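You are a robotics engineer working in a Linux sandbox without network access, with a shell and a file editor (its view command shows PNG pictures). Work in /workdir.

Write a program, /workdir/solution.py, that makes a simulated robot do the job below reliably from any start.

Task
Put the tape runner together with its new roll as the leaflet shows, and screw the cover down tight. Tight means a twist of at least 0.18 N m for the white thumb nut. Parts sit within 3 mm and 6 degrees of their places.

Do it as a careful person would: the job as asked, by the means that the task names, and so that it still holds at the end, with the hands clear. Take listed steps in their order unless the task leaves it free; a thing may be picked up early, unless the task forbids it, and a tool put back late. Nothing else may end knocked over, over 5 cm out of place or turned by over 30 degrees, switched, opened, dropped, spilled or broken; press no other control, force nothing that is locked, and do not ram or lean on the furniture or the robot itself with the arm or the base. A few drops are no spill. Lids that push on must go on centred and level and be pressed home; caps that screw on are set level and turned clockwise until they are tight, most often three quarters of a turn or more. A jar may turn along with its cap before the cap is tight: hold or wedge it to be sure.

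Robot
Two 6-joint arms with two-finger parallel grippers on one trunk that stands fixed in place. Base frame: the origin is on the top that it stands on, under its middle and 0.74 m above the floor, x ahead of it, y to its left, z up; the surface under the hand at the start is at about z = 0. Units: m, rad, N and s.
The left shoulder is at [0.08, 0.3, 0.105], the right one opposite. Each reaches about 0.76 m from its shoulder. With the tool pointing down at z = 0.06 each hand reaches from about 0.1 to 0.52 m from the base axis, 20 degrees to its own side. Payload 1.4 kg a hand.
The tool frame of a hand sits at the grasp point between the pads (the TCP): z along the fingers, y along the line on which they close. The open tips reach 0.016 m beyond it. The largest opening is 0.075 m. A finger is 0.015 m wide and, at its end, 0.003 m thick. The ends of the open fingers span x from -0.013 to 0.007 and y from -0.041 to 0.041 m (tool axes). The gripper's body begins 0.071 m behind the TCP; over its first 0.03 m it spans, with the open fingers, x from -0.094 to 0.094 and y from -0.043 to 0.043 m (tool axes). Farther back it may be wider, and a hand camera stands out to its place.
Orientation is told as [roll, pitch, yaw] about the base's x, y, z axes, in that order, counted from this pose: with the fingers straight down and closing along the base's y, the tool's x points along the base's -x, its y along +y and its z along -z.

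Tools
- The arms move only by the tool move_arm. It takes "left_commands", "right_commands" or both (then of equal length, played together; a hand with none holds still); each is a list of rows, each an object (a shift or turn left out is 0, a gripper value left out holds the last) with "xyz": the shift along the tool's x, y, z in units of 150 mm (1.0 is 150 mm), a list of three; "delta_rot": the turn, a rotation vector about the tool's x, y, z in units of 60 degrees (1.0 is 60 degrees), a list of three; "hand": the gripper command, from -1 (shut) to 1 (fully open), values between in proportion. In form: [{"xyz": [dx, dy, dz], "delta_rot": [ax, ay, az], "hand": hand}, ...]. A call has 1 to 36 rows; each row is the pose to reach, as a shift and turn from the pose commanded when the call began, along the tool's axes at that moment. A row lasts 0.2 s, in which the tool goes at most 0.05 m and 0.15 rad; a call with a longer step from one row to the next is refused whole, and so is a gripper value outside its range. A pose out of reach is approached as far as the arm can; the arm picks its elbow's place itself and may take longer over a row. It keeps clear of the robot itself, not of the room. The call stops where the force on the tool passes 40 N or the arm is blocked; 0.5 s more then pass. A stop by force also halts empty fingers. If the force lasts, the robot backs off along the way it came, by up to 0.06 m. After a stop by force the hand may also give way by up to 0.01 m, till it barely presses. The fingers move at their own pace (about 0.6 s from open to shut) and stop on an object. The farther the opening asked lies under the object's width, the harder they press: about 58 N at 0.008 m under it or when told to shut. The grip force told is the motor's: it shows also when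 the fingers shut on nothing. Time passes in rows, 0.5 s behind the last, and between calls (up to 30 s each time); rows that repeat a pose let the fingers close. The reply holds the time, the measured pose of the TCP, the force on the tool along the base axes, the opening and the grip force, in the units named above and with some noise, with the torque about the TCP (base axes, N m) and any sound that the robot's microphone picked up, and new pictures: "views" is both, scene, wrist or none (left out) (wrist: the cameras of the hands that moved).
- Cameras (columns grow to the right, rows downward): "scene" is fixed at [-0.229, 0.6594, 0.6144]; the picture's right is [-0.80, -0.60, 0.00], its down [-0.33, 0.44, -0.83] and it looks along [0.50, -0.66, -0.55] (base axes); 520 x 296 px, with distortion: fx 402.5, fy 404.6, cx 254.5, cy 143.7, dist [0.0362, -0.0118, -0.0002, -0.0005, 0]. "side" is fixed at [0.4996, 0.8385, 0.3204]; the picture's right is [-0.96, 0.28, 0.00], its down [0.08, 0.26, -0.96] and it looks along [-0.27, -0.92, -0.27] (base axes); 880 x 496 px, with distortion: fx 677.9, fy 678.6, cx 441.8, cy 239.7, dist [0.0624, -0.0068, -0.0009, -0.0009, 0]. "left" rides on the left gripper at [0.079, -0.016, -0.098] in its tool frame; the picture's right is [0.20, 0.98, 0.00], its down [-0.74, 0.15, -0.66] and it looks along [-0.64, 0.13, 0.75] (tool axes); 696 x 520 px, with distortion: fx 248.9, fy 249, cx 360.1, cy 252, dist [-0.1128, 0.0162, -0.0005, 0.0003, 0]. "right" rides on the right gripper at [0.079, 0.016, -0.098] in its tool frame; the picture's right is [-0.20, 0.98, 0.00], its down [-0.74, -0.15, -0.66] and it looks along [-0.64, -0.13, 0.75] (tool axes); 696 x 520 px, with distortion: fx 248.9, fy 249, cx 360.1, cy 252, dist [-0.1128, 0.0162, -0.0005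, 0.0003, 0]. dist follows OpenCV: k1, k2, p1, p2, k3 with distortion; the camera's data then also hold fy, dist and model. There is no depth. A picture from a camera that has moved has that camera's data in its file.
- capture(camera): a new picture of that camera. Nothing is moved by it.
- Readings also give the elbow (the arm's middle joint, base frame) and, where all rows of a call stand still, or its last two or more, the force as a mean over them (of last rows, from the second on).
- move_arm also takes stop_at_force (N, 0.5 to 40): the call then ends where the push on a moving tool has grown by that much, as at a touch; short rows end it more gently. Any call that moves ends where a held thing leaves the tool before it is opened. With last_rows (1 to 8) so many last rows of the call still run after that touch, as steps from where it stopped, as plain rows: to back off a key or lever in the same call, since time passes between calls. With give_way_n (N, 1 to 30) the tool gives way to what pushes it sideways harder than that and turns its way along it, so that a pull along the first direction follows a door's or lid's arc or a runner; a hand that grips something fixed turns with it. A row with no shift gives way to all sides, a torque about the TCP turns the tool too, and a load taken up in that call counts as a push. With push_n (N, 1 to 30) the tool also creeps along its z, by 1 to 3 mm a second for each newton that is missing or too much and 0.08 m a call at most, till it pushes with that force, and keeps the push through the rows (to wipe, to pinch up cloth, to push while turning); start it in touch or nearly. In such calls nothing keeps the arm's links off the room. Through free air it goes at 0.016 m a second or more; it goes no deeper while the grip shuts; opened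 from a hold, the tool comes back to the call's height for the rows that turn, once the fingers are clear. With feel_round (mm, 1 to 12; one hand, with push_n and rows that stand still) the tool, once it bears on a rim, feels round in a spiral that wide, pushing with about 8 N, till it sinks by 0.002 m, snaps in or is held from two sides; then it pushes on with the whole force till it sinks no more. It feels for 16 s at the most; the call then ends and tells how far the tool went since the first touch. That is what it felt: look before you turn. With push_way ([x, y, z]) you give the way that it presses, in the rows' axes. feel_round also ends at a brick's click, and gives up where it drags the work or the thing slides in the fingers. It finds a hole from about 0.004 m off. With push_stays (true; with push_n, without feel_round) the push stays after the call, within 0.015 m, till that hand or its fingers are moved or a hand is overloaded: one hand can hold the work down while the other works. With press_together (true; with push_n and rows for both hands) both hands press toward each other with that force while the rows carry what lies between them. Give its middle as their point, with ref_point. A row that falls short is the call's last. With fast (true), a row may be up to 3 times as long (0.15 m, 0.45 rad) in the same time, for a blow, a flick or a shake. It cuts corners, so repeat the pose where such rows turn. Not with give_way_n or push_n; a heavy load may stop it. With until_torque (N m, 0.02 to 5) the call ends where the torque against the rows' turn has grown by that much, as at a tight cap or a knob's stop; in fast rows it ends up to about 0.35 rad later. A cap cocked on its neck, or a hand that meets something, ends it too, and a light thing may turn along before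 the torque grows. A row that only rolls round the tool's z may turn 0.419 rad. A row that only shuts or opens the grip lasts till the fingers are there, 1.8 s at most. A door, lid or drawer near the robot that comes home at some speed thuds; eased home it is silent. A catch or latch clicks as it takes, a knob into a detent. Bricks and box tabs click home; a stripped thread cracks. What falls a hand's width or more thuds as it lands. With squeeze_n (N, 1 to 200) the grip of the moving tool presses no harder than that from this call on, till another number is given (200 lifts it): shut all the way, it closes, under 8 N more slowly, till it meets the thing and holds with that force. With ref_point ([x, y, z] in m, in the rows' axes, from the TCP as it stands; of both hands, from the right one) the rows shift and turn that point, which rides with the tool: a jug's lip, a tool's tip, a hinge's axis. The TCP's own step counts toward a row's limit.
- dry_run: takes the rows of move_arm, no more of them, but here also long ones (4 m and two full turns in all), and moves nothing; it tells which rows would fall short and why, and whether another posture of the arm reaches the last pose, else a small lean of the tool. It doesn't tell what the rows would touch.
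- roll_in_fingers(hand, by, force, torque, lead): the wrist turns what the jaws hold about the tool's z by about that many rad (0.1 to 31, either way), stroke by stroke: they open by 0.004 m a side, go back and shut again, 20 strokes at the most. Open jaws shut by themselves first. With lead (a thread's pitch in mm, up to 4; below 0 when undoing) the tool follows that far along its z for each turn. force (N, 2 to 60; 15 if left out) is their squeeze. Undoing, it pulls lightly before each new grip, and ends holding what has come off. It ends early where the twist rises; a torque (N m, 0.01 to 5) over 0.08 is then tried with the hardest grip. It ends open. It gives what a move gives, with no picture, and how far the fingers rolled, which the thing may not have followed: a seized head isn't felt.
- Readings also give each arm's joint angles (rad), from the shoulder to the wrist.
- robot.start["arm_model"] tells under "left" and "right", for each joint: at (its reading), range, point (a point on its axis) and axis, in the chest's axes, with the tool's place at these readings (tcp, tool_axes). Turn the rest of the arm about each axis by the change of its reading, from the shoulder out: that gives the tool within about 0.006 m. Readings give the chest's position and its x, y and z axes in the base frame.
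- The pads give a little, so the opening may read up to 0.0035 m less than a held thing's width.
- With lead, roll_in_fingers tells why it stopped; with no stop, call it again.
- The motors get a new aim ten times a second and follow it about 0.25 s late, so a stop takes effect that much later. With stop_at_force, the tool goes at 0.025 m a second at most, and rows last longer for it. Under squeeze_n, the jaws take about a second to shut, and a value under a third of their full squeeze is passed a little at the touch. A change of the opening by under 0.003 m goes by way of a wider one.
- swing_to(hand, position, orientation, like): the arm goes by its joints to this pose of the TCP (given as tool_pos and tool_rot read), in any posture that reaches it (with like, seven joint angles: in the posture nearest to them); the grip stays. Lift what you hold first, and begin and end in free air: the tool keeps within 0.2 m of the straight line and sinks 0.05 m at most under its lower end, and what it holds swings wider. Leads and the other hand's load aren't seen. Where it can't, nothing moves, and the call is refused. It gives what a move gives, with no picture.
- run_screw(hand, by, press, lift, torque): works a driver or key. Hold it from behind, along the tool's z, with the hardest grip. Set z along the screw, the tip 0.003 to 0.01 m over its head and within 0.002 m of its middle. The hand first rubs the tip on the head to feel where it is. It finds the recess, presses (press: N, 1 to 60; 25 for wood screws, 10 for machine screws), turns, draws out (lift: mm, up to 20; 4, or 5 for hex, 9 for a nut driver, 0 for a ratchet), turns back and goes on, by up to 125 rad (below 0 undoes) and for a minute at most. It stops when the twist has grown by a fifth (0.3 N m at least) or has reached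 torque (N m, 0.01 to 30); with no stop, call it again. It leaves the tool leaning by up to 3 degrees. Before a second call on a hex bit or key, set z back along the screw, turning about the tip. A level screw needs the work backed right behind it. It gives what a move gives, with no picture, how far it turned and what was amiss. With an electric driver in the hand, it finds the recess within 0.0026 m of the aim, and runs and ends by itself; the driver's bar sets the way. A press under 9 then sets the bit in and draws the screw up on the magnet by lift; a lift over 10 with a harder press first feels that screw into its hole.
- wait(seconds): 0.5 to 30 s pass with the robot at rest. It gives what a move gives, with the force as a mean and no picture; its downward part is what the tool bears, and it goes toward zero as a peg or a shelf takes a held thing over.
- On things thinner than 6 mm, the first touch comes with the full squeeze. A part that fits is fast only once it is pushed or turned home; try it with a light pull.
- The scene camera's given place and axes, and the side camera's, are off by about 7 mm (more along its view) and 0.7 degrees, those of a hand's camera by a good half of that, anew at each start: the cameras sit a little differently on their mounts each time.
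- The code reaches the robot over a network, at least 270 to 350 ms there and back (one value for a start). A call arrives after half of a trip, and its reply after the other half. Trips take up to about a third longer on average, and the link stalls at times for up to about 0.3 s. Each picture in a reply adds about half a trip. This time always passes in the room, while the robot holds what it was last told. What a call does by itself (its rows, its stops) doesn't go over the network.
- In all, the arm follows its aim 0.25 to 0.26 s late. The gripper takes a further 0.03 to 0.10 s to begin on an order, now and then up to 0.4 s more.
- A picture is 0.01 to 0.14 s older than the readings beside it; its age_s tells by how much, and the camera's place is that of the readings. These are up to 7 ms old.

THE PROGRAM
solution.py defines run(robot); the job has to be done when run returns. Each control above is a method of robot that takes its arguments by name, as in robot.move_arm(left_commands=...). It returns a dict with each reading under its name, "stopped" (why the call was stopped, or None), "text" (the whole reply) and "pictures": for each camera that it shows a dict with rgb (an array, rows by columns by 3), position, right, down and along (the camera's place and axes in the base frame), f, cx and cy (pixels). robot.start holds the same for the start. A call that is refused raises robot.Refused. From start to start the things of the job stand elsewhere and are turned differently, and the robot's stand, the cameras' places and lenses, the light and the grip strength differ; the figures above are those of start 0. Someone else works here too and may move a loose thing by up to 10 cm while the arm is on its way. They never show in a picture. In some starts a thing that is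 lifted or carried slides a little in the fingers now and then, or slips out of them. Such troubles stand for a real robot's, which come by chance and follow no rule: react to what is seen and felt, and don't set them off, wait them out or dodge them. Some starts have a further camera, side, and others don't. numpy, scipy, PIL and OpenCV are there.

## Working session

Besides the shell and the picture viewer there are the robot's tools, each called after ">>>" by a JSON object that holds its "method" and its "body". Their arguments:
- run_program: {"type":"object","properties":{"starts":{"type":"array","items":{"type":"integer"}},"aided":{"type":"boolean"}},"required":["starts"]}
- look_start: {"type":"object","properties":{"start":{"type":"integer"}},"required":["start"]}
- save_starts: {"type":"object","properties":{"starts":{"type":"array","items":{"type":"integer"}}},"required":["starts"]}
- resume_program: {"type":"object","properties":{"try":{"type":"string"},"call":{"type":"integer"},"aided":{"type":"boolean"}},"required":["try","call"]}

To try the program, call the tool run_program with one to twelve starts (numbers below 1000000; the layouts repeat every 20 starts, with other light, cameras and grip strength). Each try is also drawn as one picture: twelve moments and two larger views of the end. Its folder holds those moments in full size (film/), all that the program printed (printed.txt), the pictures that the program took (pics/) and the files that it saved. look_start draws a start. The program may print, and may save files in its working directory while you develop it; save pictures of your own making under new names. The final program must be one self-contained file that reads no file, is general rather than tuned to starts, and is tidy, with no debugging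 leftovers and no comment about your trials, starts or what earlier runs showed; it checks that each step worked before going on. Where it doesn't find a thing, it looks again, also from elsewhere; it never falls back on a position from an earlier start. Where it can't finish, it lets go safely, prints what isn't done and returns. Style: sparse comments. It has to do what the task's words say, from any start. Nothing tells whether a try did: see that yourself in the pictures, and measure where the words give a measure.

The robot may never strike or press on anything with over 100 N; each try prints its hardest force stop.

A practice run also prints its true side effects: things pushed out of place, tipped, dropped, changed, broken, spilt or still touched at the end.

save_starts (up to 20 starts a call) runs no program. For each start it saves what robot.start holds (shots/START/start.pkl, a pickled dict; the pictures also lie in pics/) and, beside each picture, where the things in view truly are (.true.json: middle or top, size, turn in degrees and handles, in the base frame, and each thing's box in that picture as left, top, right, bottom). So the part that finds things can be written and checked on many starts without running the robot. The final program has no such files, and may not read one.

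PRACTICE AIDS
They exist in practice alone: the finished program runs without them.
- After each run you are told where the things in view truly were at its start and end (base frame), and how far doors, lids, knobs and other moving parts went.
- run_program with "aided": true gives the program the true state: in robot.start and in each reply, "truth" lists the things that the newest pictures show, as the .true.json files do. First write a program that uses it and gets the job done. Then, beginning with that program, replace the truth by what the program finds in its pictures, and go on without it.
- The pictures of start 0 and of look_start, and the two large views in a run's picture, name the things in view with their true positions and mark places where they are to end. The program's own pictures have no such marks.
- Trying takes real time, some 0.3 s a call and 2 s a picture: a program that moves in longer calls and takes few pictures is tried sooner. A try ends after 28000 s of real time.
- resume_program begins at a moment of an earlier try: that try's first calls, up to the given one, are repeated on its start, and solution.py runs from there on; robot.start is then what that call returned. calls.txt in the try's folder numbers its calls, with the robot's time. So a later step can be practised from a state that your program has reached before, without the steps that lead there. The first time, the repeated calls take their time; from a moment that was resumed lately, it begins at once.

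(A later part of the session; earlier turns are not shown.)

```bash
cd /workdir && cat src/f_world.py src/e_hand.py
```

```text
# ---------------------------------------------------------------- the scene

BOARD = 8 * MM
CELL = 2.5 * MM
GROUND = np.stack(np.meshgrid(np.arange(0.04, 0.68, CELL), np.arange(-0.56, 0.68, CELL), indexing="ij"), -1)
LEAFLET = Solid(prism([(172, -270), (172, 270), (380, -270), (380, 270)], 0).tolist()
                + box((362, 380), (-270, 270), (265,)).tolist())
WALL = Solid(box((-500, 400), (-900, -640), (0, 500)))
COLUMNS = [Solid(prism(ring(62, (30, 0), 12), 0, 600))] + [
    Solid(corners) for y in (-300, 300)
    for corners in (prism(ring(42, (62, y), 12), 0, 130), box((22, 98), (y - 102, y + 102), (0, 22)))]
FIT_FLOOR = doubt(0.12 * MM, 0.15 * DEG)


def stencil(mark, yaw, slant):
    """Positive where a mark, seen at a slant, covers its mid plane, and negative round that."""
    mark = mark @ rot(UP * yaw).T
    outline = (mark[:, :2] + np.outer(mark[:, 2] - mark[:, 2].mean(), slant)) / CELL
    half = int(np.abs(outline).max()) + 6
    corners = cv2.convexHull(np.round((outline[:, ::-1] + half) * 16).astype(np.int32))
    inside = cv2.fillConvexPoly(np.zeros((2 * half + 1,) * 2, np.float32), corners, 1, shift=4)
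    band = cv2.dilate(inside, cv2.getStructuringElement(cv2.MORPH_ELLIPSE, (9, 9))) - inside
    return inside / inside.sum() - band / band.sum()


class Scene:
    """What is known of the hands and the things, kept up from the hands' pictures."""

    def __init__(self, robot):
        self.robot, self.filter = robot, Filter()
        self.board = Thing("board", project_board(), self.filter)
        self.hands = [Hand(robot, side, self.board) for side in ("left", "right")]
        self.things = [Thing(name, shape, self.filter) for name, shape in (
            ("cover", runner_cover()), ("case", runner_case()),
            ("large wheel", wheel(32, 12, blue, leaving(blue))), ("small wheel", wheel(18, 8, yellow, yellow_edge)),
            ("tape roll", tape_roll()), ("spool", tube(15, 8.6, 15, red, leaving(red), 10)),
            ("guide roller", tube(7, 3.6, 20, green, green_edge, 15)),
            ("nose roller", tube(9, 3.6, 20, black, dark_edge, 15)), ("thumb nut", thumb_nut()))]
        self.cover, self.case, self.nut = self.things[0], self.things[1], self.things[-1]

    def fixtures(self):
        return [(self.board.pose, LEAFLET), (self.board.pose, WALL)] + [(np.eye(4), column) for column in COLUMNS]

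    def overhang(self, X):
        """How far points lie outside the board's outline."""
        return (np.abs(apply(inv(self.board.pose), X)[..., :2]) - self.board.shape.mark[0, :2]).max(-1)

    def blockers(self, hand, but=None, pose=None):
        """What may hide a thing from a hand's camera, as (pose in the camera's frame, solid, margin)."""
        pose = hand.pose if pose is None else pose
        solids = [(T, solid, 1.2 * MM) for T, solid in hand.solids(pose)]
        for other in self.hands:
            if other is not hand:
                solids += [(T, solid, 8 * MM) for T, solid in other.solids() + [(other.pose, CAMERA)]]
        for thing in self.things:
            if thing.known and thing is not but and not (but and thing.rides(but)):
                inside = thing is self.case and but is not self.board
                T = pose @ thing.local if thing is hand.load else thing.pose
                solids += [(T, solid, 0.7 * MM) for solid in thing.shape.solids[2 * inside:]]
        if but is not None and but is not self.board and but.known and self.overhang(but.middle) > 0:
            solids += [(T, solid, 0) for T, solid in self.board.solids()]
        back = inv(pose @ hand.mount)
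        return [(back @ T, solid, margin) for T, solid, margin in solids]

    def tracer(self, hand, view, thing, pose=None):
        """Gives a thing's edges in sight for a pose in the camera's frame, with all that rides on it."""
        blockers, back = self.blockers(hand, thing, pose), inv((hand.pose if pose is None else pose) @ hand.mount)
        riders = [other for other in self.things if other.rides(thing)]
        if thing is self.cover and riders:
            riders = self.case.solids()[2:3] + self.nut.solids() * (self.nut in riders)
        else:
            riders = [placed for other in riders for placed in other.solids()]
        riders = [(inv(thing.pose) @ T, solid, 0.7 * MM) for T, solid in riders]
        alike = self.case.shape.solids[:2] if thing is self.cover and self.case.known else []

        def trace(T):
            case = T @ self.case.local if self.case.parent is thing else back @ self.case.pose
            return trace_shape(view, T, thing.shape, blockers + [(T @ X, *rest) for X, *rest in riders],
                               [(case, solid, 1.5 * MM) for solid in alike])

        return trace

    def fit(self, hand, view, thing, T, covariance):
        return Fit(view, inv(hand.pose @ hand.mount) @ T, covariance + FIT_FLOOR,
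                   self.tracer(hand, view, thing), thing.shape.noise)

    def relation(self, hand, thing):
        return thing.jacobian() - carry(inv(hand.pose) @ thing.pose) @ hand.jacobian()

    def measure(self, hand, view, thing, slack=0.0):
        return self.fit(hand, view, thing, thing.pose, self.filter.project(self.relation(hand, thing)) + slack)

    def accept(self, hand, thing, fit):
        self.filter.fuse(self.relation(hand, thing), fit.info, fit.pull, FIT_FLOOR)
        foot = self.case if self.case.parent is thing else thing
        if thing.parent is None and not thing.resting and not self.on_case(foot):
            thing.resting = self.rest(foot)
        # How a thing leans is not to be told from afar.
        thing.stale &= not thing.resting and norm(fit.T[:3, 3]) > 0.17 + thing.shape.radius

    def on_case(self, thing):
        place = apply(inv(self.case.pose), thing.middle) * [1, 1, 0] + 2 * MM * UP
        return thing is not self.case and self.case.known and self.case.shape.solids[0].depth(place) < 0

    def in_cover(self, thing, T):
        """The cover's dark mouth can pass for a roller."""
        place = apply(inv(self.cover.pose) @ T, thing.shape.middle)
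        return thing.shape.reversible and self.cover.known and self.cover.shape.solids[0].depth(place) < 5 * MM

    def neighbour(self, thing, place):
        """How far a place is from the nearest other thing that is not in a hand."""
        return min([solid.depth(apply(inv(T), place)) for other in self.things
                    if other.known and other is not thing and not other.rides(thing) and other.parent not in self.hands
                    for T, solid in other.solids()], default=1)

    def propped(self, thing, T):
        """Whether a thing at T could lean on the board's edge or on a neighbour."""
        place, reach = apply(T, thing.shape.middle), thing.shape.radius + 6 * MM
        over = self.overhang(apply(T, thing.shape.corners))
        return over.min() < 6 * MM and over.max() > -6 * MM or self.neighbour(thing, place) < reach

    def rest(self, thing):
        """Takes in, and tells, whether a thing is flat on the ground or has only its lowest corner there."""
        T, J, shape = thing.pose, thing.jacobian(), thing.shape
        R, lying = T[:3, :3], shape.reversible and abs(T[2, 2]) < 0.5
        lean, error = R[:2] @ J[3:], rotvec(between(R[:, 2], UP))[:2]
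        if lying:
            lean, error = (unit(cross(R[:, 2], UP)) @ R @ J[3:])[None], np.array([-np.arcsin(R[2, 2])])
        corners = apply(T, shape.corners)
        over = self.overhang(corners)
        floors = [0.0] * int(over.max() > -5 * MM) + [BOARD] * int(over.min() < 5 * MM)

        def rise(point):
            return (R[2] @ carry(shift(*point))[:3] @ J)[None]

        most = 2.5 * np.sqrt(np.trace(self.filter.project(lean))) + norm(error)
        if len(floors) == 2 and self.filter.project(rise(shape.middle))[0, 0] > (1.5 * MM) ** 2:
            return False
        if len(floors) == 1 or most < 0.4 * BOARD / shape.radius:
            height = (shape.radius if lying else shape.middle[2]) - thing.middle[2]
            sink = min(np.add(floors, height), key=abs)
            if self.filter.assume(np.vstack([lean, rise(shape.middle)]), np.r_[error, sink],
                                  np.r_[np.full(len(error), 0.15 * DEG), 0.2 * MM], 16):
                return True
        low = corners[:, 2].argmin()
        sink = min(np.subtract(floors, corners[low, 2]), key=abs)
        self.filter.assume(rise(shape.corners[low]), np.array([sink]), np.array([0.7 * MM]), 9)
        return False

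    def ground_colours(self, hand, view, height):
        """The picture laid out on a level plane, and where it shows that plane."""
        X = np.dstack([GROUND, np.full(GROUND.shape[:2], height)])
        seen = apply(inv(hand.pose @ hand.mount), X)
        shown = view.shows(seen) & (norm(seen, axis=2) < 0.5)
        shown[shown] = ~hidden(seen[shown], self.blockers(hand)[:6])
        if self.board.known:
            local = apply(inv(self.board.pose), X)
            shown &= (local[..., 0] < 0.19) | (np.abs(local[..., 1]) > 0.27)
        return view.colours(view.pixels(seen)), shown

    def candidates(self, hand, view, thing):
        """Poses at which a picture has the thing's mark."""
        shape, eye = thing.shape, (hand.pose @ hand.mount)[:3, 3]
        floor = thing.pose[2, 3] if self.case.parent is thing else BOARD / 2
        height = shape.mark[:, 2].mean() + floor
        colours, shown = self.ground_colours(hand, view, height)
        tint = shape.tint(colours)
        if any(other.rides(thing) for other in self.things):
            on_board = self.overhang(np.dstack([GROUND, 0 * tint])) < -0.012
            tint = np.maximum(tint, 0.8 * on_board * (1 - wood(colours)))
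        tint = ((tint - 0.5 * (not shape.round)) * shown).astype(np.float32)
        if shape.round:
            scores = cv2.filter2D(tint, -1, stencil(shape.mark, 0, (0, 0))) * shown
        else:
            scores = cv2.blur(tint, (25, 25))
        for other in self.things:
            if other.known and other is not thing and other.shape.round == shape.round and other.parent is None:
                scores[norm(GROUND - other.middle[:2], axis=2) < max(other.shape.radius * 0.7, 0.015)] = 0
        found = []
        while len(found) < 4 and scores.max() > 0.08:
            place = GROUND[np.unravel_index(scores.argmax(), scores.shape)]
            near = norm(GROUND - place, axis=2) < 1.5 * shape.radius
            scores[near] = 0
            if shape.round:
                found.append(shift(*place, floor))
                continue
            slant, matches = (place - eye[:2]) / (eye[2] - height), []
            for yaw in np.arange(36) * 10 * DEG:
                match = cv2.filter2D(tint, -1, stencil(shape.mark, yaw, slant)) * near
                place = GROUND[np.unravel_index(match.argmax(), match.shape)]
                matches.append((match.max(), yaw, frame(rot(UP * yaw), np.r_[place, floor])))
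            best = max(matches, key=first)
            flipped = max((m for m in matches if np.cos(m[1] - best[1]) < 0), key=first)
            found += [best[2], flipped[2]]
        return found

    def postures(self, hand, view, thing, T, thorough):
        """The best fit of a thing near T: upright, lying or, where something may prop it, leaning."""
        shape, middle, best = thing.shape, shift(*thing.shape.middle), None
        guesses = [(0, 0, [0.015, 0.015, 0.02 if shape.round else 0.08])]
        if shape.reversible and shape.radius < 0.02:
            guesses += [(90, azimuth, [0.03, 0.2, 0.02]) for azimuth in range(0, 180, 30)]
        if self.propped(thing, T):
            free = [0.15, 0.15, 0.02] if shape.round else [0.06, 0.06, 0.08]
            guesses.insert(1, (0, 0, free))
            for k, lean in enumerate((22, 45, 72) if shape.round else ()):
                guesses += [(lean, azimuth + 30 * k, free) for azimuth in range(0, 360, 60)]
        for lean, azimuth, turn in guesses:
            guess = T @ middle @ frame(rot(UP * azimuth * DEG) @ rot([lean * DEG, 0, 0])) @ inv(middle)
            fit = self.fit(hand, view, thing, guess, doubt(6 * MM, turn, inv(middle)))
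            fit.merit = fit.score * fit.quality * (1 - 0.004 * fit.surprise) * (1 - 0.06 * (turn[0] > 0.05))
            fit.merit *= fit.groups / shape.groups
            if best is None or fit.merit > best.merit:
                best = fit
            if best.quality < 0.15 or best.quality > 0.85 and not thorough and turn[0] > 0.05:
                break
        return best

    def detect(self, hand, view, thing, places=None, thorough=False):
        """Seeks a thing afresh in a picture."""
        places = self.candidates(hand, view, thing) if places is None else places
        fits = [self.postures(hand, view, thing, T, thorough) for T in places]
        camera = hand.pose @ hand.mount
        fits = [f for f in fits if f.quality > 0.65 and f.merit > 0.35 and f.share > 0.45 and f.surprise < 30
                and f.groups == thing.shape.groups and not self.in_cover(thing, camera @ f.T)]
        if not fits:
            return False
        best = max(fits, key=lambda fit: fit.merit)
        T = camera @ best.T
        if thing.shape.reversible and T[:3, 2] @ (UP + 0.3 * thing.pose[:3, 2]) < 0:
            T = T @ thing.shape.flip
        if thing.shape.round:
            T[:3, :3] = between(thing.pose[:3, 2], T[:3, 2]) @ thing.pose[:3, :3]
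        turn = 0.2 if self.propped(thing, T) or tilt(T) > 45 * DEG else 0.03
        thing.put(None, T, spread(10 * MM, [turn, turn, 0.02 if thing.shape.round else 0.1]))
        fit, thing.stale = self.fit(hand, view, thing, T, doubt(0.3 * MM, 0.01)), True
        if fit.count:
            self.accept(hand, thing, fit)
        return True

    def slack(self, thing):
        """The covariance of a slip in the fingers, or of a push across the table."""
        T, shape = thing.pose, thing.shape
        if thing.parent in self.hands:
            return doubt([4 * MM, 0, 4 * MM], [0, 0.12, 0.02], shift(*-PINCH) @ thing.local)
        turn = 0.12 if shape.round else 0.06
        if not thing.resting and self.propped(thing, T):
            return doubt(4 * MM, [turn, turn, 0.06 * (not shape.round)], shift(*-shape.middle))
        yaw = turn * (not shape.round or tilt(T) > 45 * DEG)
        return doubt([4 * MM, 4 * MM, 0], [0, 0, yaw], shift(*-thing.middle) @ T)

    def track(self, hand, view, thing, wanted):
        """Measures a known thing in a picture. Returns whether the picture shows it."""
        fit = self.measure(hand, view, thing)
        if fit.count < 15 or fit.share < (0.03 if thing is self.board else 0.2 if wanted else 0.5):
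            return False
        good = fit.quality > (0.45 if thing.parent in self.hands else 0.6) and fit.surprise < 25
        if thing is not self.board and not (good and fit.quality > 0.8 and fit.surprise < 12):
            slack = self.slack(thing)
            loose = self.measure(hand, view, thing, slack)
            if loose.quality > max(0.6, fit.quality + 0.1 * good) and (wanted or loose.share > 0.8):
                thing.loosen(slack)
                fit, good = loose, True
        if good:
            self.accept(hand, thing, fit)
        elif thing is not self.board and thing.parent is None and fit.share > 0.75:
            if wanted or fit.quality < 0.25:
                good = self.detect(hand, view, thing)
                thing.known = good or fit.quality > 0.25
        return good

    def study(self, hand, view, wanted=(), seek=False):
        """Takes in a picture and returns the things that it shows."""
        seen = set()
        self.track(hand, view, self.board, False)
        for thing in sorted(self.things, key=lambda thing: thing in wanted):
            if thing is self.case and thing.parent is self.cover:
                continue
            if thing.known:
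                shown = self.track(hand, view, thing, thing in wanted)
            else:
                shown = (seek or thing in wanted) and self.detect(hand, view, thing)
            if shown:
                seen.add(thing)
        return seen

    def picture(self, hand):
        return View(self.robot.capture(camera=hand.side)["pictures"][hand.side])

    def look(self, hand, *wanted):
        """Takes a picture and tells whether it shows all the wanted things."""
        return self.study(hand, self.picture(hand), wanted) >= set(wanted)

    def find_board(self, shots):
        votes = np.zeros(GROUND.shape[:2], np.float32)
        for hand, reply, view in shots:
            hand.read(reply)
            colours, shown = self.ground_colours(hand, view, BOARD)
            votes += (wood(colours) - 0.4) * shown
        size = tuple(int(2 * half / CELL) for half in self.board.shape.mark[0, 1::-1])
        scores = cv2.blur(np.clip(votes, -0.4, 0.6), size, borderType=cv2.BORDER_CONSTANT)
        if scores.max() > 0.1:
            place = GROUND[np.unravel_index(scores.argmax(), scores.shape)]
            self.board.put(None, shift(*place), spread([0.012, 0.012, 1e-5], [1e-5, 1e-5, 2 * DEG]))
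            self.board.resting = True
        return self.board.known


# ---------------------------------------------------------------- hands

OPEN = 0.075
PARK = (0.22, 0.34, 15, 0)
PINCH = np.array([-2.5, 0, 10]) * MM
# What the camera sees of each finger's outline: x, distance from the pad's plane, z.
FINGER_LINES = {
    -1: [(-39.9, 24.88, -61.65), (5.21, 25.22, -61.45), (5.18, 25.27, -53.65), (5.27, 7.65, -11.59),
         (4.95, 2.8, 16.67), (4.66, 0.01, 15.88), (-10.7, -0.29, 9.73)],
    1: [(-52.1, 2.17, -35.91), (-7.44, -0.23, 14.35), (4.24, 0.31, 16.52), (5.41, 2.64, 15.98),
        (5.69, 7.24, -11.54), (5.13, 23.24, -48.34), (3.74, 24.77, -65.98)]}
FINGER = [Solid(np.vstack([box((-7.5,), (0, 2.8), (14.5,)), box((5,), (0, 2.8), (16.5,)),
                           box((-30, 5.5), (0, 7.6), (-11.5,))])),
          Solid(np.vstack([box((-30, 5.5), (0, 7.6), (-11.5,)), box((-65, 6), (0, 26), (-50, -64))]))]
FINGER_CLOUD = np.vstack([FINGER[0].surface(3), FINGER[1].surface(8)])
BODY = [Solid(box((-97, 14), (-47, 47), (-60, -112))), Solid(prism(ring(38, (-43, 0), 12), -112, -260))]
CAMERA = Solid(box((58, 100), (-40, 40), (-76, -118)))
BODY_CLOUD = np.vstack([solid.surface(18) for solid in BODY + [CAMERA]])
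# The wall shelves and the walls, as boxes in the board's frame.
ROOM = np.array([[(0.092, 0.338, 0.32), (1, 1, 1)], [(0.092, -1, 0.32), (1, -0.338, 1)],
                 [(-1, -1, 0), (1, -0.635, 1)], [(0.33, -1, 0), (1, 1, 1)]])
# The gripper as balls (x, y, z, radius) and the arm's foot as a box, as the robot keeps them apart.
BALLS = np.array([(88, 19, -146, 27), (78, 22, -100, 16), (-43, 0, -140, 35), (-43, 0, -55, 47)] + [
    (x, side * y, z, radius) for side in (-1, 1)
    for x, y, z, radius in ((-3, 34, -66, 23), (0, 28, -36, 19), (4, 22, 1, 14))]) * MM
FOOT = np.array([11, 81, 58]) * MM
PLAY = np.array([0.18, 0.1, 0.1, 0.15, 0.2, 0.2]) * DEG


class Setback(Exception):
    """A step went wrong in a way that calls for a new look and a new plan."""


def jaw_command(opening):
    return float(np.clip(2 * opening / OPEN - 1, -1, 1))


def hand_cloud(opening):
    finger = FINGER_CLOUD + [0, opening / 2, 0]
    return np.vstack([finger, finger * [1, -1, 1], BODY_CLOUD])


def straight(start, end, step=0.012):
    move = untwist(inv(start) @ end)
    count = int(max(norm(move[:3]) / step, norm(move[3:]) / 0.1)) + 1
    return [start @ twist(move * (i + 1) / count) for i in range(count)]


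class Hand:
    """An arm with its gripper. Its pose is the true one, as far as the filter knows it."""

    def __init__(self, robot, side, board):
        self.robot, self.side, self.board, self.filter = robot, side, board, board.filter
        self.mirror = 1 if side == "left" else -1
        start = robot.start
        chest = frame(orthogonal(start["chest axes"]), start["chest position"])
        self.arm = Kinematics(start["arm_model"][side], chest)
        self.offsets, self.play, self.base = np.zeros(6), np.zeros(6), np.eye(4)
        self.filter.enrol(self, np.r_[np.full(6, 1.7 * DEG), PLAY, spread(6 * MM, 0.3 * DEG)])
        self.q, self.load, self.mount, self.lens = self.arm.home, None, None, None
        self.read(start)
        self.aim, self.trail, self.balked = self.reading, [self.pose], []
        self.parked = self.balls(self.joints(self.lookout(*PARK))[0])

    def read(self, reply):
        self.reply = reply
        self.stopped = reply.get("stopped") or "out of reach" * ("hand out of reach" in reply.get("text", ""))
        self.opening = reply[self.side + "_grip_width"]
        self.force, self.torque = (np.array(reply[self.side + key]) for key in ("_wrist_force", "_torque"))
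        R = Rotation.from_euler("xyz", reply[self.side + "_tool_rot"]).as_matrix() @ TOOL_DOWN
        self.reading = frame(R, reply[self.side + "_tool_pos"])
        q = self.arm.inverse(self.reading)[0]
        travel, self.q = np.abs(q - self.q), q
        self.filter.covariance[self.slots[:6], self.slots[:6]] += travel * (0.1 * DEG) ** 2
        self.shake(np.exp(-(travel / 0.007) ** 2))

    def shake(self, kept):
        """The joints' play keeps only this share of what it was."""
        slots = self.slots[6:12]
        self.filter.rewrite(slots, kept[:, None] * self.filter.select(slots), PLAY * np.sqrt(1 - kept ** 2))
        self.play = self.play * kept
        self.nudge(np.zeros(18))

    def nudge(self, step):
        self.offsets, self.play = self.offsets + step[:6], self.play + step[6:12]
        self.base = self.base @ twist(step[12:])
        self.reached, self.rates, self.places = self.arm.forward(self.q + self.offsets + self.play)
        self.pose = self.base @ self.reached

    def jacobian(self):
        return np.hstack([self.rates, self.rates, carry(self.reached)]) @ self.filter.select(self.slots)

    def joints(self, T):
        """The readings at which the tool would be at T, and how far they are from a limit."""
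        q, slack = self.arm.inverse(inv(self.base) @ T)
        q = q - self.offsets - self.play
        return q, min(slack, (q - self.arm.low).min(), (self.arm.high - q).min())

    def balls(self, q):
        """The arm as balls: 10 from the shoulder to the elbow, 7 on to the wrist, then the gripper."""
        T, _, places = self.arm.forward(q)
        X = np.vstack([np.linspace(places[1], places[2], 10), np.linspace(places[2], places[3], 7)[1:],
                       places[4], apply(T, BALLS[:, :3] * [1, -self.mirror, 1])])
        return X, np.r_[np.full(10, 0.039), np.full(7, 0.045), BALLS[:, 3]]

    def overhead(self, q):
        """How far the forearm is from the shelves and the walls."""
        X = apply(inv(self.board.pose) @ self.base, self.balls(q + self.offsets)[0][10:17])
        return outside(X[:, None], ROOM[:, 0], ROOM[:, 1]).min() - 0.045

    def headroom(self, q):
        """How far the arm is from the room, from itself and from the parked other arm."""
        X, radii = self.balls(q)
        own = cdist(X[17:], X[:8]) - radii[17:, None] - radii[:8]
        foot = outside(X[17:] - self.arm.waist * [1, 1, 0], -FOOT, FOOT) - radii[17:] - 0.02
        other = cdist(X, self.parked[0] * [1, -1, 1]) - radii[:, None] - self.parked[1] - 0.03
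        return min(self.overhead(q), own.min(), foot.min(), other.min())

    def lookout(self, x, y, yaw, pitch):
        return frame(tool_axes(yaw * DEG * self.mirror, pitch * DEG), (x, y * self.mirror, 0.14))

    def reaches(self, T):
        q, slack = self.joints(T)
        return slack > 0.035 and self.headroom(q) > 0

    def arc(self, start, end):
        """The way from pose to pose on which all joints turn evenly."""
        begin, last = (self.joints(T)[0] + self.offsets + self.play for T in (start, end))
        way = [self.base @ self.arm.forward(q)[0] for q in np.linspace(begin, last, 9)]
        steps = [untwist(inv(a) @ b) for a, b in zip(way, way[1:])]
        count = int(8 * max(max(norm(s[:3]) / 0.028, norm(s[3:]) / 0.125) for s in steps)) + 1
        return [self.base @ self.arm.forward(q)[0] for q in np.linspace(begin, last, count + 1)[1:]]

    def follow(self, poses, opening=None, rest=1, pressing=False, **options):
        """Moves through the poses, one a row. Returns whether nothing stopped it.

        Unless it is pressing on something, it makes up for part of the joints' sag.
        """
        joints = [self.joints(T)[0] for T in poses]
        if self.board.known and min(map(self.overhead, joints)) < min(self.overhead(self.q), 0) - 8 * MM:
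            self.balked.append(poses[-1])
            raise Setback(f"the {self.side} arm would come too near a shelf")
        self.trail, aims = [self.pose] + poses, [self.arm.forward(q)[0] for q in joints]
        aims += aims[-1:] * rest
        self.aim = self.aim @ twist(0.25 * (not pressing) * untwist(inv(self.aim) @ self.reading))
        while aims:
            part, aims = aims[:36], aims[36:]
            steps = [untwist(inv(self.aim) @ T) for T in part]
            rows = [{"xyz": (s[:3] / 0.15).tolist(), "delta_rot": (s[3:] / (60 * DEG)).tolist()} for s in steps]
            if opening is not None:
                rows[0]["hand"] = jaw_command(opening)
            self.read(self.robot.move_arm(**{self.side + "_commands": rows}, **options))
            self.aim = self.reading if self.stopped else part[-1]
            if self.stopped:
                return False
        return True

    def slide(self, goal, step=0.012, **options):
        return self.follow(straight(self.pose, goal, step), **options)

    def back_off(self):
        """Goes back a little along the way on which it was stopped, and shuns that way's end from now on."""
        self.balked.append(self.trail[-1])
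        reached = np.argmin([distance(self.pose, T) for T in self.trail])
        self.slide(self.trail[max(reached - 2, 0)], 0.006)

    def settle(self, goal, within=0.7 * MM, tries=3):
        for _ in range(tries):
            error = untwist(inv(self.pose) @ goal)
            if norm(error[:3]) < within and norm(error[3:]) < within / 0.07:
                break
            if not self.slide(goal):
                return False
        return True

    def grip(self, opening, **options):
        rows = [{"hand": jaw_command(opening)}] * 2
        self.read(self.robot.move_arm(**{self.side + "_commands": rows}, **options))

    def raised(self, T, height):
        """The pose T brought up to that height, leaning outward where the arm needs it."""
        if T[2, 3] >= height:
            return T
        outward = unit((T[:3, 3] - self.arm.waist) * [1, 1, 0])
        for lean in np.arange(0, 50, 4) * DEG:
            up = frame(rot(cross(outward, UP) * lean) @ T[:3, :3], np.r_[T[:2, 3], height])
            if self.reaches(up):
                return up
        return None

    def solids(self, T=None):
        T, half = self.pose if T is None else T, self.opening / 2
        fingers = [T @ shift(y=half), T @ shift(y=-half) @ np.diag([1.0, -1, 1, 1])]
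        return [(F, solid) for F in fingers for solid in FINGER] + [(T, solid) for solid in BODY]

    def calibrate(self, view):
        """Finds where the camera sits on the gripper from the fingers' outlines."""
        points, tangents = [], []
        for side, line in FINGER_LINES.items():
            line = (np.array(line) * MM + [0, self.opening / 2, 0]) * [1, side * self.mirror, 1]
            for a, b in zip(line, line[1:]):
                share = np.linspace(0, 1, int(norm(b - a) / (2.5 * MM)) + 4)[1:-1, None]
                points.append(a + share * (b - a))
                tangents.append(np.tile(unit(b - a) * self.mirror, (len(share), 1)))
        points, tangents = np.vstack(points), np.vstack(tangents)
        T = inv(view.told) @ self.reading
        fit = Fit(view, T, doubt(4 * MM, 0.005, T),
                  lambda T: ([Trace(view, T, points, tangents, finger_edge)], 1))
        self.mount, self.lens = inv(fit.T), view
        return fit.quality
```

```bash
cd /workdir && cat src/g_plan.py src/h_skills.py
```

```text
# ---------------------------------------------------------------- planning

HOVER = 0.04


class Obstacles:
    def __init__(self, solids):
        self.solids = [solid for _, solid in solids]
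        self.backs = [inv(T) for T, _ in solids]
        corners = [apply(T, solid.corners) for T, solid in solids]
        self.low = np.array([c.min(0) for c in corners]) - 0.025
        self.high = np.array([c.max(0) for c in corners]) + 0.025

    def gap(self, X):
        """The least distance of points from the table and the solids, up to 25 mm."""
        gap = min(X[:, 2].min(), 0.025)
        for i in np.flatnonzero(((self.low < X.max(0)) & (self.high > X.min(0))).all(1)):
            near = X[X[:, 2] < self.high[i, 2]]
            near = near[((near > self.low[i]) & (near < self.high[i])).all(1)]
            if len(near):
                gap = min(gap, self.solids[i].depth(apply(self.backs[i], near)).min())
        return gap


def grasp(shape, yaw, pitch, back=0.0):
    """The tool's pose in a thing's frame."""
    return frame(tool_axes(yaw, pitch), shape.grip) @ shift(*-PINCH) @ shift(z=-back)


def spun(T, yaw, about):
    return shift(*about) @ frame(rot(UP * yaw)) @ shift(*-about) @ T


def lifted(T, height):
    return shift(z=height) @ T


def slant(G):
    """The angle between a grasp and the held thing's axis."""
    return np.arccos(np.clip(-G[2, 2], -1, 1))


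def gape(shape):
    return min(shape.width + 0.016, OPEN)


class Planner(Scene):
    def __init__(self, robot):
        super().__init__(robot)
        self.reserved = []

    def obstacles(self, hand, *ignored, others=True):
        solids = self.fixtures() + self.board.solids()
        for thing in self.things:
            if thing.known and thing not in ignored and thing is not hand.load and not thing.rides(hand):
                solids += thing.solids()
        for other in self.hands:
            if others and other is not hand:
                solids += other.solids() + [(other.pose, CAMERA)]
        return Obstacles(solids)

    def cloud(self, hand, opening=None):
        cloud = hand_cloud(max(hand.opening, opening or 0))
        return np.vstack([cloud, apply(hand.load.local, hand.load.shape.cloud)]) if hand.load else cloud

    def crossings(self, hand, up, over):
        """Ways from one raised pose to another: direct, drawn in toward the shoulder, or clear of the trunk."""
        direct = hand.arc(up, over)
        yield direct
        for pull, T in product((0.05, 0.1), (direct[len(direct) // 2], over, up)):
            for way in (unit((hand.arm.waist - T[:3, 3]) * [1, 1, 0]), np.array([1, 0, 0])):
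                via = shift(*way * pull) @ T
                if hand.reaches(via):
                    yield hand.arc(up, via) + hand.arc(via, over)

    def route(self, hand, goal, opening=None):
        """Up, across and down, as low as is clear."""
        obstacles, cloud = self.obstacles(hand), self.cloud(hand, opening)
        start, best = hand.pose, (1.5 * MM, None)
        for height in np.arange(min(start[2, 3], goal[2, 3]), 0.22, 0.008):
            up, over = hand.raised(start, height), hand.raised(goal, height)
            if up is None or over is None:
                break
            ends = min(obstacles.gap(apply(T, cloud)) for T in (up, over))
            for across in self.crossings(hand, up, over) if ends > best[0] + MM / 2 else []:
                if min(hand.headroom(hand.joints(T)[0]) for T in across) < -3 * MM:
                    continue
                checked = [T for a, b in zip([up] + across, across) for T in straight(a, b, 0.015)]
                gap = min([ends] + [obstacles.gap(apply(T, cloud)) for T in checked])
                if gap > best[0] + MM / 2:
                    rise = [] if up is start else straight(start, up, 0.015) + [up]
                    sink = [] if over is goal else [over] + straight(over, goal)
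                    best = gap, rise + across + sink
                if gap > min(0.013, ends - MM) or height < 0.1:
                    break
            if best[0] > 0.013:
                break
        return best[1]

    def strain(self, hand, *poses):
        """How awkward it is for an arm to be at these poses. Plans keep a margin for the grasp to come."""
        worst, margin = 0.0, hand.load is None
        for T in poses:
            q, slack = hand.joints(T)
            room = slack > 0.04 + 0.04 * margin and hand.headroom(q)
            if room <= 4 * MM * margin:
                return np.inf
            worst = max(worst, 0.06 / slack + 0.1 * q[5] ** 2 + 0.5 * np.cos(q[4]) ** 2 + np.exp(-room / 0.012))
        return worst + sum(4 * np.exp(-(min(distance(T, end) for T in poses) / 0.025) ** 2) for end in hand.balked)

    def access(self, hand, obstacles, cloud, T, rise):
        """The cost of bringing the fingers to T and of rising from there."""
        cost = self.strain(hand, T, lifted(T, rise), T @ shift(z=-HOVER))
        for pose in (T, T @ shift(z=-0.015), T @ shift(z=-0.03)):
            if cost < np.inf:
                gap = obstacles.gap(apply(pose, cloud))
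                cost += np.inf if gap < (-0.5 if hand.load else 1.8) * MM else 0.5 * MM / max(gap, 0.3 * MM)
        return cost

    def pitches(self, thing):
        """The leans of the tool against a thing's axis that are worth a try, in degrees."""
        if tilt(thing.pose) < 12 * DEG:
            return (0, -8, -16, -24, -32, 8, 16, 24, 32)
        return (56, 44, 32, 20, 10, 0, -8, -16, -24, -32, -42, -52, -62, -70, -90, -105)

    def pickups(self, hand, thing):
        """Ways to take hold of a thing, as (cost, grasp), one for each that is held alike."""
        shape, T = thing.shape, thing.pose
        obstacles, cloud = self.obstacles(hand, thing, others=False), hand_cloud(gape(shape))
        own = Obstacles([(lifted(pose, 1), solid) for pose, solid in thing.solids()])
        yaws = np.arange(24) * 15 * DEG
        if thing is self.cover:
            yaws = yaws[::12]
        elif shape.round:
            yaws = yaws + heading(T[2, :2])
        found = {}
        for pitch in self.pitches(thing):
            for k, yaw in enumerate(yaws):
                for back in (0, 2 * MM, 4 * MM):
                    G = grasp(shape, yaw, pitch * DEG, back)
                    if abs((T @ G)[2, 1]) > 0.4 or self.strain(hand, T @ G) == np.inf:
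                        break
                    cost = self.access(hand, obstacles, cloud, T @ G, 0.025)
                    if cost < np.inf and own.gap(apply(lifted(T @ G, 1), cloud)) > 1.8 * MM:
                        cost += abs(pitch) / 30 + back / (5 * MM) + abs((T @ G)[2, 1])
                        key = (pitch, back) if shape.round else (pitch, k)
                        found[key] = min(found.get(key, (np.inf,)), (cost, G), key=first)
                        if not shape.round:
                            break
        return sorted(found.values(), key=first)

    def placing(self, hand, thing, G, targets, rise, bound=np.inf):
        """The best (cost, pose) to which a thing so held can be brought.

        The targets are (cost, function from the grasp to a pose or None), cheapest first.
        """
        obstacles = self.obstacles(hand, thing, others=False)
        cloud, best = hand_cloud(min(thing.shape.width + 0.01, OPEN)), (bound, None)
        for extra, target in targets:
            aim = target(G) if extra < best[0] else None
            if aim is None:
                continue
            spins = range(24 if thing.shape.round and tilt(aim) < 60 * DEG else 1)
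            poses = [spun(aim, k * 15 * DEG, apply(aim, thing.shape.middle)) for k in spins]
            for least, T in sorted(((self.strain(hand, T @ G, lifted(T @ G, rise)), T) for T in poses), key=first):
                if extra + least >= best[0]:
                    break
                best = min(best, (extra + self.access(hand, obstacles, cloud, T @ G, rise), T), key=first)
        return best

    def transfer(self, thing, targets, rise):
        """The best (cost, hand, grasp, pose) to bring a thing to one of the targets."""
        best = (np.inf, None, None, None)
        for hand in self.hands:
            way = 2 * min(norm(hand.pose[:3, 3] - thing.middle), 0.2)
            for cost, G in self.pickups(hand, thing):
                more, T = self.placing(hand, thing, G, targets, rise, best[0] - cost - way)
                if T is not None:
                    best = (cost + way + more, hand, G, T)
        return best

    def loose(self, but=None):
        return [thing for thing in self.things if thing.known and thing.parent is None and thing is not but]

    def spacing(self, thing, T, others):
        """How far a thing at T would be from each of the others, seen from above."""
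        outline = cv2.convexHull(apply(T, thing.shape.corners)[:, :2].astype(np.float32))
        return [-max(cv2.pointPolygonTest(outline, point, True) for point in points) for points in others]

    def outline(self, thing, T):
        """Points round a thing at T, and one in its middle, seen from above."""
        hull = cv2.convexHull(apply(T, thing.shape.corners)[:, :2].astype(np.float32))[:, 0]
        points = np.vstack([np.linspace(a, b, int(norm(b - a) / 0.015) + 1, False)
                            for a, b in zip(hull, np.roll(hull, -1, 0))])
        return np.vstack([points[::1 + len(points) // 30], points.mean(0)]).tolist()

    def laid(self, thing, R, place):
        """The pose of a thing turned by R whose middle is over that place, or None on an edge."""
        T = frame(R, np.r_[place, 0] - R @ thing.shape.middle)
        corners = apply(T, thing.shape.corners)
        over, local = self.overhang(corners), apply(inv(self.board.pose), corners)
        if local[:, 0].max() > 0.12 or over.min() < 0.015 and over.max() > -0.008:
            return None
        return lifted(T, BOARD * (over.max() < 0) - corners[:, 2].min())

    def reach(self, points):
        return cdist(np.reshape(points, (-1, 3))[:, :2], [hand.arm.waist[:2] for hand in self.hands])

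    def siting(self, T):
        """How ill the case would lie for the work on it."""
        pins = apply(T, np.array(list(PINS.values())) * MM)
        reach = self.reach(pins)
        if self.overhang(pins).max() > -0.012 or self.overhang(pins[0]) > -0.025 or tilt(T) > 1.5 * DEG:
            return np.inf
        return (4 * ramp(reach[0].min(), 0.37, 0.45) + 2 * ramp(reach.max(0), 0.42, 0.54).sum()
                + 4 * ramp(pins[:, 0].min(), 0.22, 0.14))

    def sites(self):
        """Places for the case, as (cost, pose, things in the way), the best first."""
        others, found = self.loose(self.case), []
        outlines = [self.outline(thing, thing.pose) for thing in others]
        for yaw, x, y in product(np.arange(18) * 20 * DEG, np.arange(0.22, 0.4, 0.015), np.arange(-0.12, 0.15, 0.02)):
            T = self.laid(self.case, rot(UP * yaw), (x, y))
            if T is not None and self.siting(T) < 1.2:
                gaps = np.array(self.spacing(self.case, T, outlines))
                cost = self.siting(T) + 0.4 * (1 - T[:3, 0] @ self.cover.pose[:3, 0])
                cost += np.where(gaps < 0.012, 4, np.exp(-gaps / 0.025)).sum()
                found.append((cost, T, [thing for thing, gap in zip(others, gaps) if gap < 0.012]))
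        return sorted(found, key=first)

    def stood(self, thing, place, G):
        """The pose in which to let go of a round thing so that it ends up standing."""
        pitch = np.arctan2(G[2, 0], -G[2, 2])
        lean = np.clip(pitch, -36 * DEG, 24 * DEG) - pitch
        if abs(lean) < (27 if thing.shape.reversible else 35) * DEG:
            return self.laid(thing, rot(G[:3, 1] * lean), place)
        return None

    def spots(self, thing, ways=()):
        """Targets at which to put a thing down clear of the others, handy for these (hand, grasp) if any are."""
        turns = [(0, np.eye(3))]
        if not thing.shape.round:
            turns = [(0.4 * (1 - np.cos(a)), rot(UP * (heading(self.case.pose[:, 0]) + a)))
                     for a in np.arange(12) * 30 * DEG]
        outlines, places = [self.outline(other, other.pose) for other in self.loose(thing)] + self.reserved, []
        for (cost, R), x, y in product(turns, np.arange(0.16, 0.46, 0.025), np.arange(-0.3, 0.45, 0.025)):
            T, reach = self.laid(thing, R, (x, y)), self.reach((x, y, 0))
            gaps = np.array(self.spacing(thing, T, outlines) if T is not None else [0])
            if (gaps > 0.018).all():
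                cost += 2 * np.exp(-gaps / 0.03).sum() + 2 * ramp(reach.min(), 0.36, 0.46)
                cost += 2 * ramp(reach.min(), 0.26, 0.16) + ramp(x, 0.22, 0.14) + norm(thing.middle[:2] - (x, y))
                cost += sum(2 * np.exp(-(norm(old - (x, y)) / 0.04) ** 2) for old in thing.laid_at)
                places.append((cost, T, (x, y)))
        handy = [p for p in places if any(self.strain(hand, p[1] @ G, lifted(p[1] @ G, HOVER)) < 2 for hand, G in ways)]
        places = sorted(handy or places, key=first)
        if not thing.shape.round:
            return [(cost, lambda G, T=T: T) for cost, T, _ in places]
        places = places[:6] + places[6::max(2, len(places) // 16)]
        targets = [(cost, partial(self.stood, thing, place)) for cost, _, place in places]
        # What lies on its side can be stood up only when it lies across an arm's reach.
        axis = thing.pose[:3, 2]
        for (cost, _, place), side in product(places, (-1, 1)) if abs(axis[2]) < 0.6 else ():
            waist = self.hands[self.reach((*place, 0)).argmin()].arm.waist
            yaw = heading(place - waist[:2]) + side * 90 * DEG - heading(axis)
            R = rot(UP * yaw) @ between(axis, axis * [1, 1, 0]) @ thing.pose[:3, :3]
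            targets.append((cost + 6, lambda G, T=self.laid(thing, R, place): T))
        return sorted(targets, key=first)

    def share(self, hand, thing, T):
        """How much of a thing's outline a hand at T would see."""
        return self.tracer(hand, hand.lens, thing, T)(inv(T @ hand.mount) @ thing.pose)[1]

    def viewpoint(self, thing, tried):
        """The best (hand, pose, line of sight) from which a free hand sees a thing."""
        point, options = thing.middle, []
        for hand in self.hands:
            radial = heading(point - hand.arm.waist)
            for turn, pitch, farther, ahead, aside in product(
                    (0, 35, -35, 70, -70, 105, -105), (0, -15, -30, -45), (0, 0.04, 0.09),
                    (0.25, 0.45), (0, 0.6, -0.6)) if not hand.load else ():
                R = tool_axes(radial + turn * DEG, pitch * DEG)
                way = R @ unit([-ahead, aside, 1])
                T = frame(R, point - (0.125 + thing.shape.radius + farther) * way - R @ hand.mount[:3, 3])
                cost = np.arccos(-way[2]) / 0.5 + farther / 0.06 + abs(aside) / 2
                cost += 2 * norm(T[:3, 3] - hand.pose[:3, 3])
                cost += sum(3 * np.exp(-(norm(way - old) / 0.35) ** 2) for old in tried)
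                options.append((cost, hand, T, way))
        obstacles = {hand: self.obstacles(hand, others=False) for hand in self.hands}
        best = (np.inf, None, None, None)
        for cost, hand, T, way in sorted(options, key=first):
            if cost < best[0]:
                cost += self.strain(hand, T)
            if cost < best[0] and obstacles[hand].gap(apply(T, self.cloud(hand))) > 0.014:
                best = min(best, (cost + 6 * (1 - self.share(hand, thing, T)), hand, T, way), key=first)
        return best[1:]


# ---------------------------------------------------------------- handling

# Poses to look round from: x, y, yaw, pitch. The first three are clear of the shelves wherever the board is.
LOOKOUTS = [(0.29, 0.1, -45, -5), (0.2, 0.29, -10, 0), (0.25, 0.42, 25, -5), (0.36, 0.12, -30, -15),
            (0.38, 0.27, 0, -5)]


class Handler(Planner):
    surveys = 0

    def other(self, hand):
        return self.hands[hand is self.hands[0]]

    def move(self, hand, poses, opening=None, **options):
        if not hand.follow(poses, opening, **options):
            raise Setback(f"the {hand.side} hand was stopped: {hand.stopped}")
        if hand.load and hand.opening < hand.load.shape.width - 4.5 * MM:
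            raise Setback(f"the {hand.load.name} has slipped out")

    def glide(self, hand, goal, step=0.012, **options):
        self.move(hand, straight(hand.pose, goal, step), **options)

    def drive(self, hand, goal, opening=None):
        if opening and opening < hand.opening - 0.01:
            hand.grip(opening)
        way = self.route(hand, goal, opening)
        if way is None:
            hand.balked.append(goal)
            raise Setback(f"no clear way for the {hand.side} hand")
        self.move(hand, way, opening)

    def park(self, hand):
        if distance(hand.pose, hand.lookout(*PARK)) > 0.02:
            self.drive(hand, hand.lookout(*PARK))

    def travel(self, hand, goal, opening=None):
        self.park(self.other(hand))
        self.drive(hand, goal, opening)

    def survey(self):
        """Finds the board and the things, from high enough to touch nothing."""
        shots = []
        for hand in self.hands:
            start = View(self.robot.start["pictures"][hand.side])
            hand.calibrate(start)
            for pose in LOOKOUTS[:1 + 2 * self.surveys] + [PARK]:
                self.move(hand, hand.arc(hand.pose, hand.lookout(*pose)), rest=2)
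                shots.append((hand, hand.reply, self.picture(hand)))
            shots.insert(-1, (hand, self.robot.start, start))
        self.surveys = 1
        if not self.find_board(shots):
            raise Setback("the board is not to be found")
        for hand, reply, view in shots:
            hand.read(reply)
            self.study(hand, view, seek=True)
        self.search(self.things)

    def search(self, things):
        """Looks all over the table until these things are known."""
        for place, hand in product(LOOKOUTS[::-1], self.hands):
            if not all(thing.known for thing in things) and not hand.load and hand.reaches(hand.lookout(*place)):
                self.travel(hand, hand.lookout(*place), OPEN)
                self.study(hand, self.picture(hand), seek=True)

    def examine(self, hand, thing):
        """Looks at a loose thing closely, with an open mind on how it leans."""
        view = self.picture(hand)
        seen = thing in self.study(hand, view, [thing])
        if seen and thing.shape.round and not thing.resting and not self.on_case(thing):
            self.detect(hand, view, thing, [shift(*thing.middle - thing.shape.middle)], thorough=True)
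        thing.stale = not seen
        return seen

    def inspect(self, thing):
        """Looks from a few sides at where a thing was last, unless it is known well."""
        tried = []
        while thing.local[:3, 3].any() and len(tried) < 3 and (thing.stale or not thing.known):
            hand, pose, way = self.viewpoint(thing, tried)
            if hand is None:
                break
            tried.append(way)
            self.travel(hand, pose)
            self.examine(hand, thing)

    def locate(self, thing):
        """Makes sure of where a thing is, looking all over the table if it has gone."""
        self.inspect(thing)
        if thing.stale or not thing.known:
            thing.known = False
            self.search([thing])
            if not thing.known:
                raise Setback(f"the {thing.name} is not to be found")
            self.inspect(thing)
            thing.stale = False

    def plan(self, thing, targets, rise):
        """The best transfer, taking either end of a lying tube for its foot."""
        best = self.transfer(thing, targets(), rise)
        if thing.shape.reversible and tilt(thing.pose) > 60 * DEG:
            thing.flip()
            other = self.transfer(thing, targets(), rise)
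            if other[0] < best[0]:
                return other
            thing.flip()
        return best

    def take(self, thing, targets, rise=0.02):
        """Picks up a thing so that it can go to one of the targets. Returns whether there was a way."""
        for _ in range(4):
            self.locate(thing)
            _, hand, G, _ = self.plan(thing, targets, rise)
            if hand is None:
                return False
            expected = thing.pose @ G
            self.travel(hand, expected @ shift(z=-HOVER), gape(thing.shape))
            if self.examine(hand, thing) and distance(expected, thing.pose @ G) < 8 * MM:
                self.pick(hand, thing, G)
                return True
        raise Setback(f"the {thing.name} is not where it seemed")

    def pick(self, hand, thing, G):
        for back in (0.018, 0):
            self.glide(hand, thing.pose @ G @ shift(z=-back))
            expected = thing.pose @ G
            thing.stale = not self.look(hand, thing)
            if thing.stale or distance(expected, thing.pose @ G) > 6 * MM:
                raise Setback(f"the {thing.name} is not between the fingers")
        if not hand.settle(thing.pose @ G, 1.2 * MM, 2) or distance(hand.pose, thing.pose @ G) > 5 * MM:
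            raise Setback(f"the {hand.side} hand does not get to the {thing.name}")
        hand.grip(0)
        if abs(hand.opening - thing.shape.width + 1.5 * MM) > 3 * MM:
            hand.grip(gape(thing.shape))
            thing.stale = True
            raise Setback(f"the {thing.name} is not gripped squarely")
        self.hold(hand, thing)

    def hold(self, hand, thing):
        """Takes in that the pads have centred and squared what they hold."""
        thing.attach(hand)
        hand.load = thing
        thing.loosen(doubt([0.6 * MM, 3 * MM, 0.4 * MM], [0.06, 0.015, 0.06], shift(*-PINCH) @ thing.local))
        across, grip = thing.local[1, :3], thing.shape.grip
        axes = np.eye(3)[::2] if thing is self.cover else [UP]
        J = np.array([np.r_[across, cross(grip, across)]] + [np.r_[0, 0, 0, cross(a, across)] for a in axes])
        error = -np.r_[apply(thing.local, grip)[1], np.dot(axes, across)]
        self.filter.assume(J @ self.filter.select(thing.slots), error, np.r_[0.25 * MM, [0.01] * len(axes)])

    def holding(self, hand, T):
        """The hand's pose at which its load is at T."""
        return T @ inv(hand.load.local)

    def release(self, hand, covariance):
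        thing, hand.load = hand.load, None
        thing.attach(None)
        thing.loosen(covariance)
        thing.stale = True
        hand.grip(min(thing.shape.width + 0.01, OPEN))

    def withdraw(self, hand):
        for length in np.array([1, 0.75, 0.5, 0.25]) * HOVER:
            if hand.reaches(hand.pose @ shift(z=-length)):
                return self.glide(hand, hand.pose @ shift(z=-length))

    def put_down(self, hand, targets):
        """Puts what a hand holds at one of the targets. Returns whether there was a way."""
        thing = hand.load
        _, T = self.placing(hand, thing, inv(thing.local), targets, 0.02)
        if T is None:
            return False
        self.travel(hand, self.holding(hand, lifted(T, 0.012)))
        self.look(hand, thing)
        self.glide(hand, self.holding(hand, lifted(T, -MM)), 0.004, rest=2)
        self.release(hand, doubt(2 * MM, 0.04))
        thing.laid_at.append(thing.middle[:2])
        if thing.shape.round and 3 * DEG < tilt(T) < 45 * DEG:
            thing.put(None, self.laid(thing, np.eye(3), thing.middle[:2]), spread(3 * MM, 0.05))
        self.withdraw(hand)
        self.examine(hand, thing)
        return True

    def let_go(self, hand):
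        """Lowers what a hand holds until it touches, and opens."""
        height = apply(hand.load.pose, hand.load.shape.corners)[:, 2].min()
        hand.slide(lifted(hand.pose, -height), 0.004, stop_at_force=8)
        self.release(hand, doubt(0.01, 0.1))
        self.withdraw(hand)

    def recover(self, hand):
        """Takes stock of a hand's grip after a setback and lifts it out of harm's way."""
        thing = hand.load
        if hand.stopped and "left the tool" not in hand.stopped:
            hand.back_off()
        if thing:
            hand.grip(0)
        if thing and hand.opening < thing.shape.width - 4.5 * MM:
            print(f"The {thing.name} has slipped out.")
            self.release(hand, doubt(0.01, 0.1))
            thing.put(None, lifted(thing.pose, BOARD - thing.pose[2, 3]), spread(0.01, 0.1))
            thing.known = False
        for height in (0.1, 0.085, 0.07):
            up = hand.raised(hand.pose, height)
            if up is not None:
                return hand.slide(up, 0.008)
```

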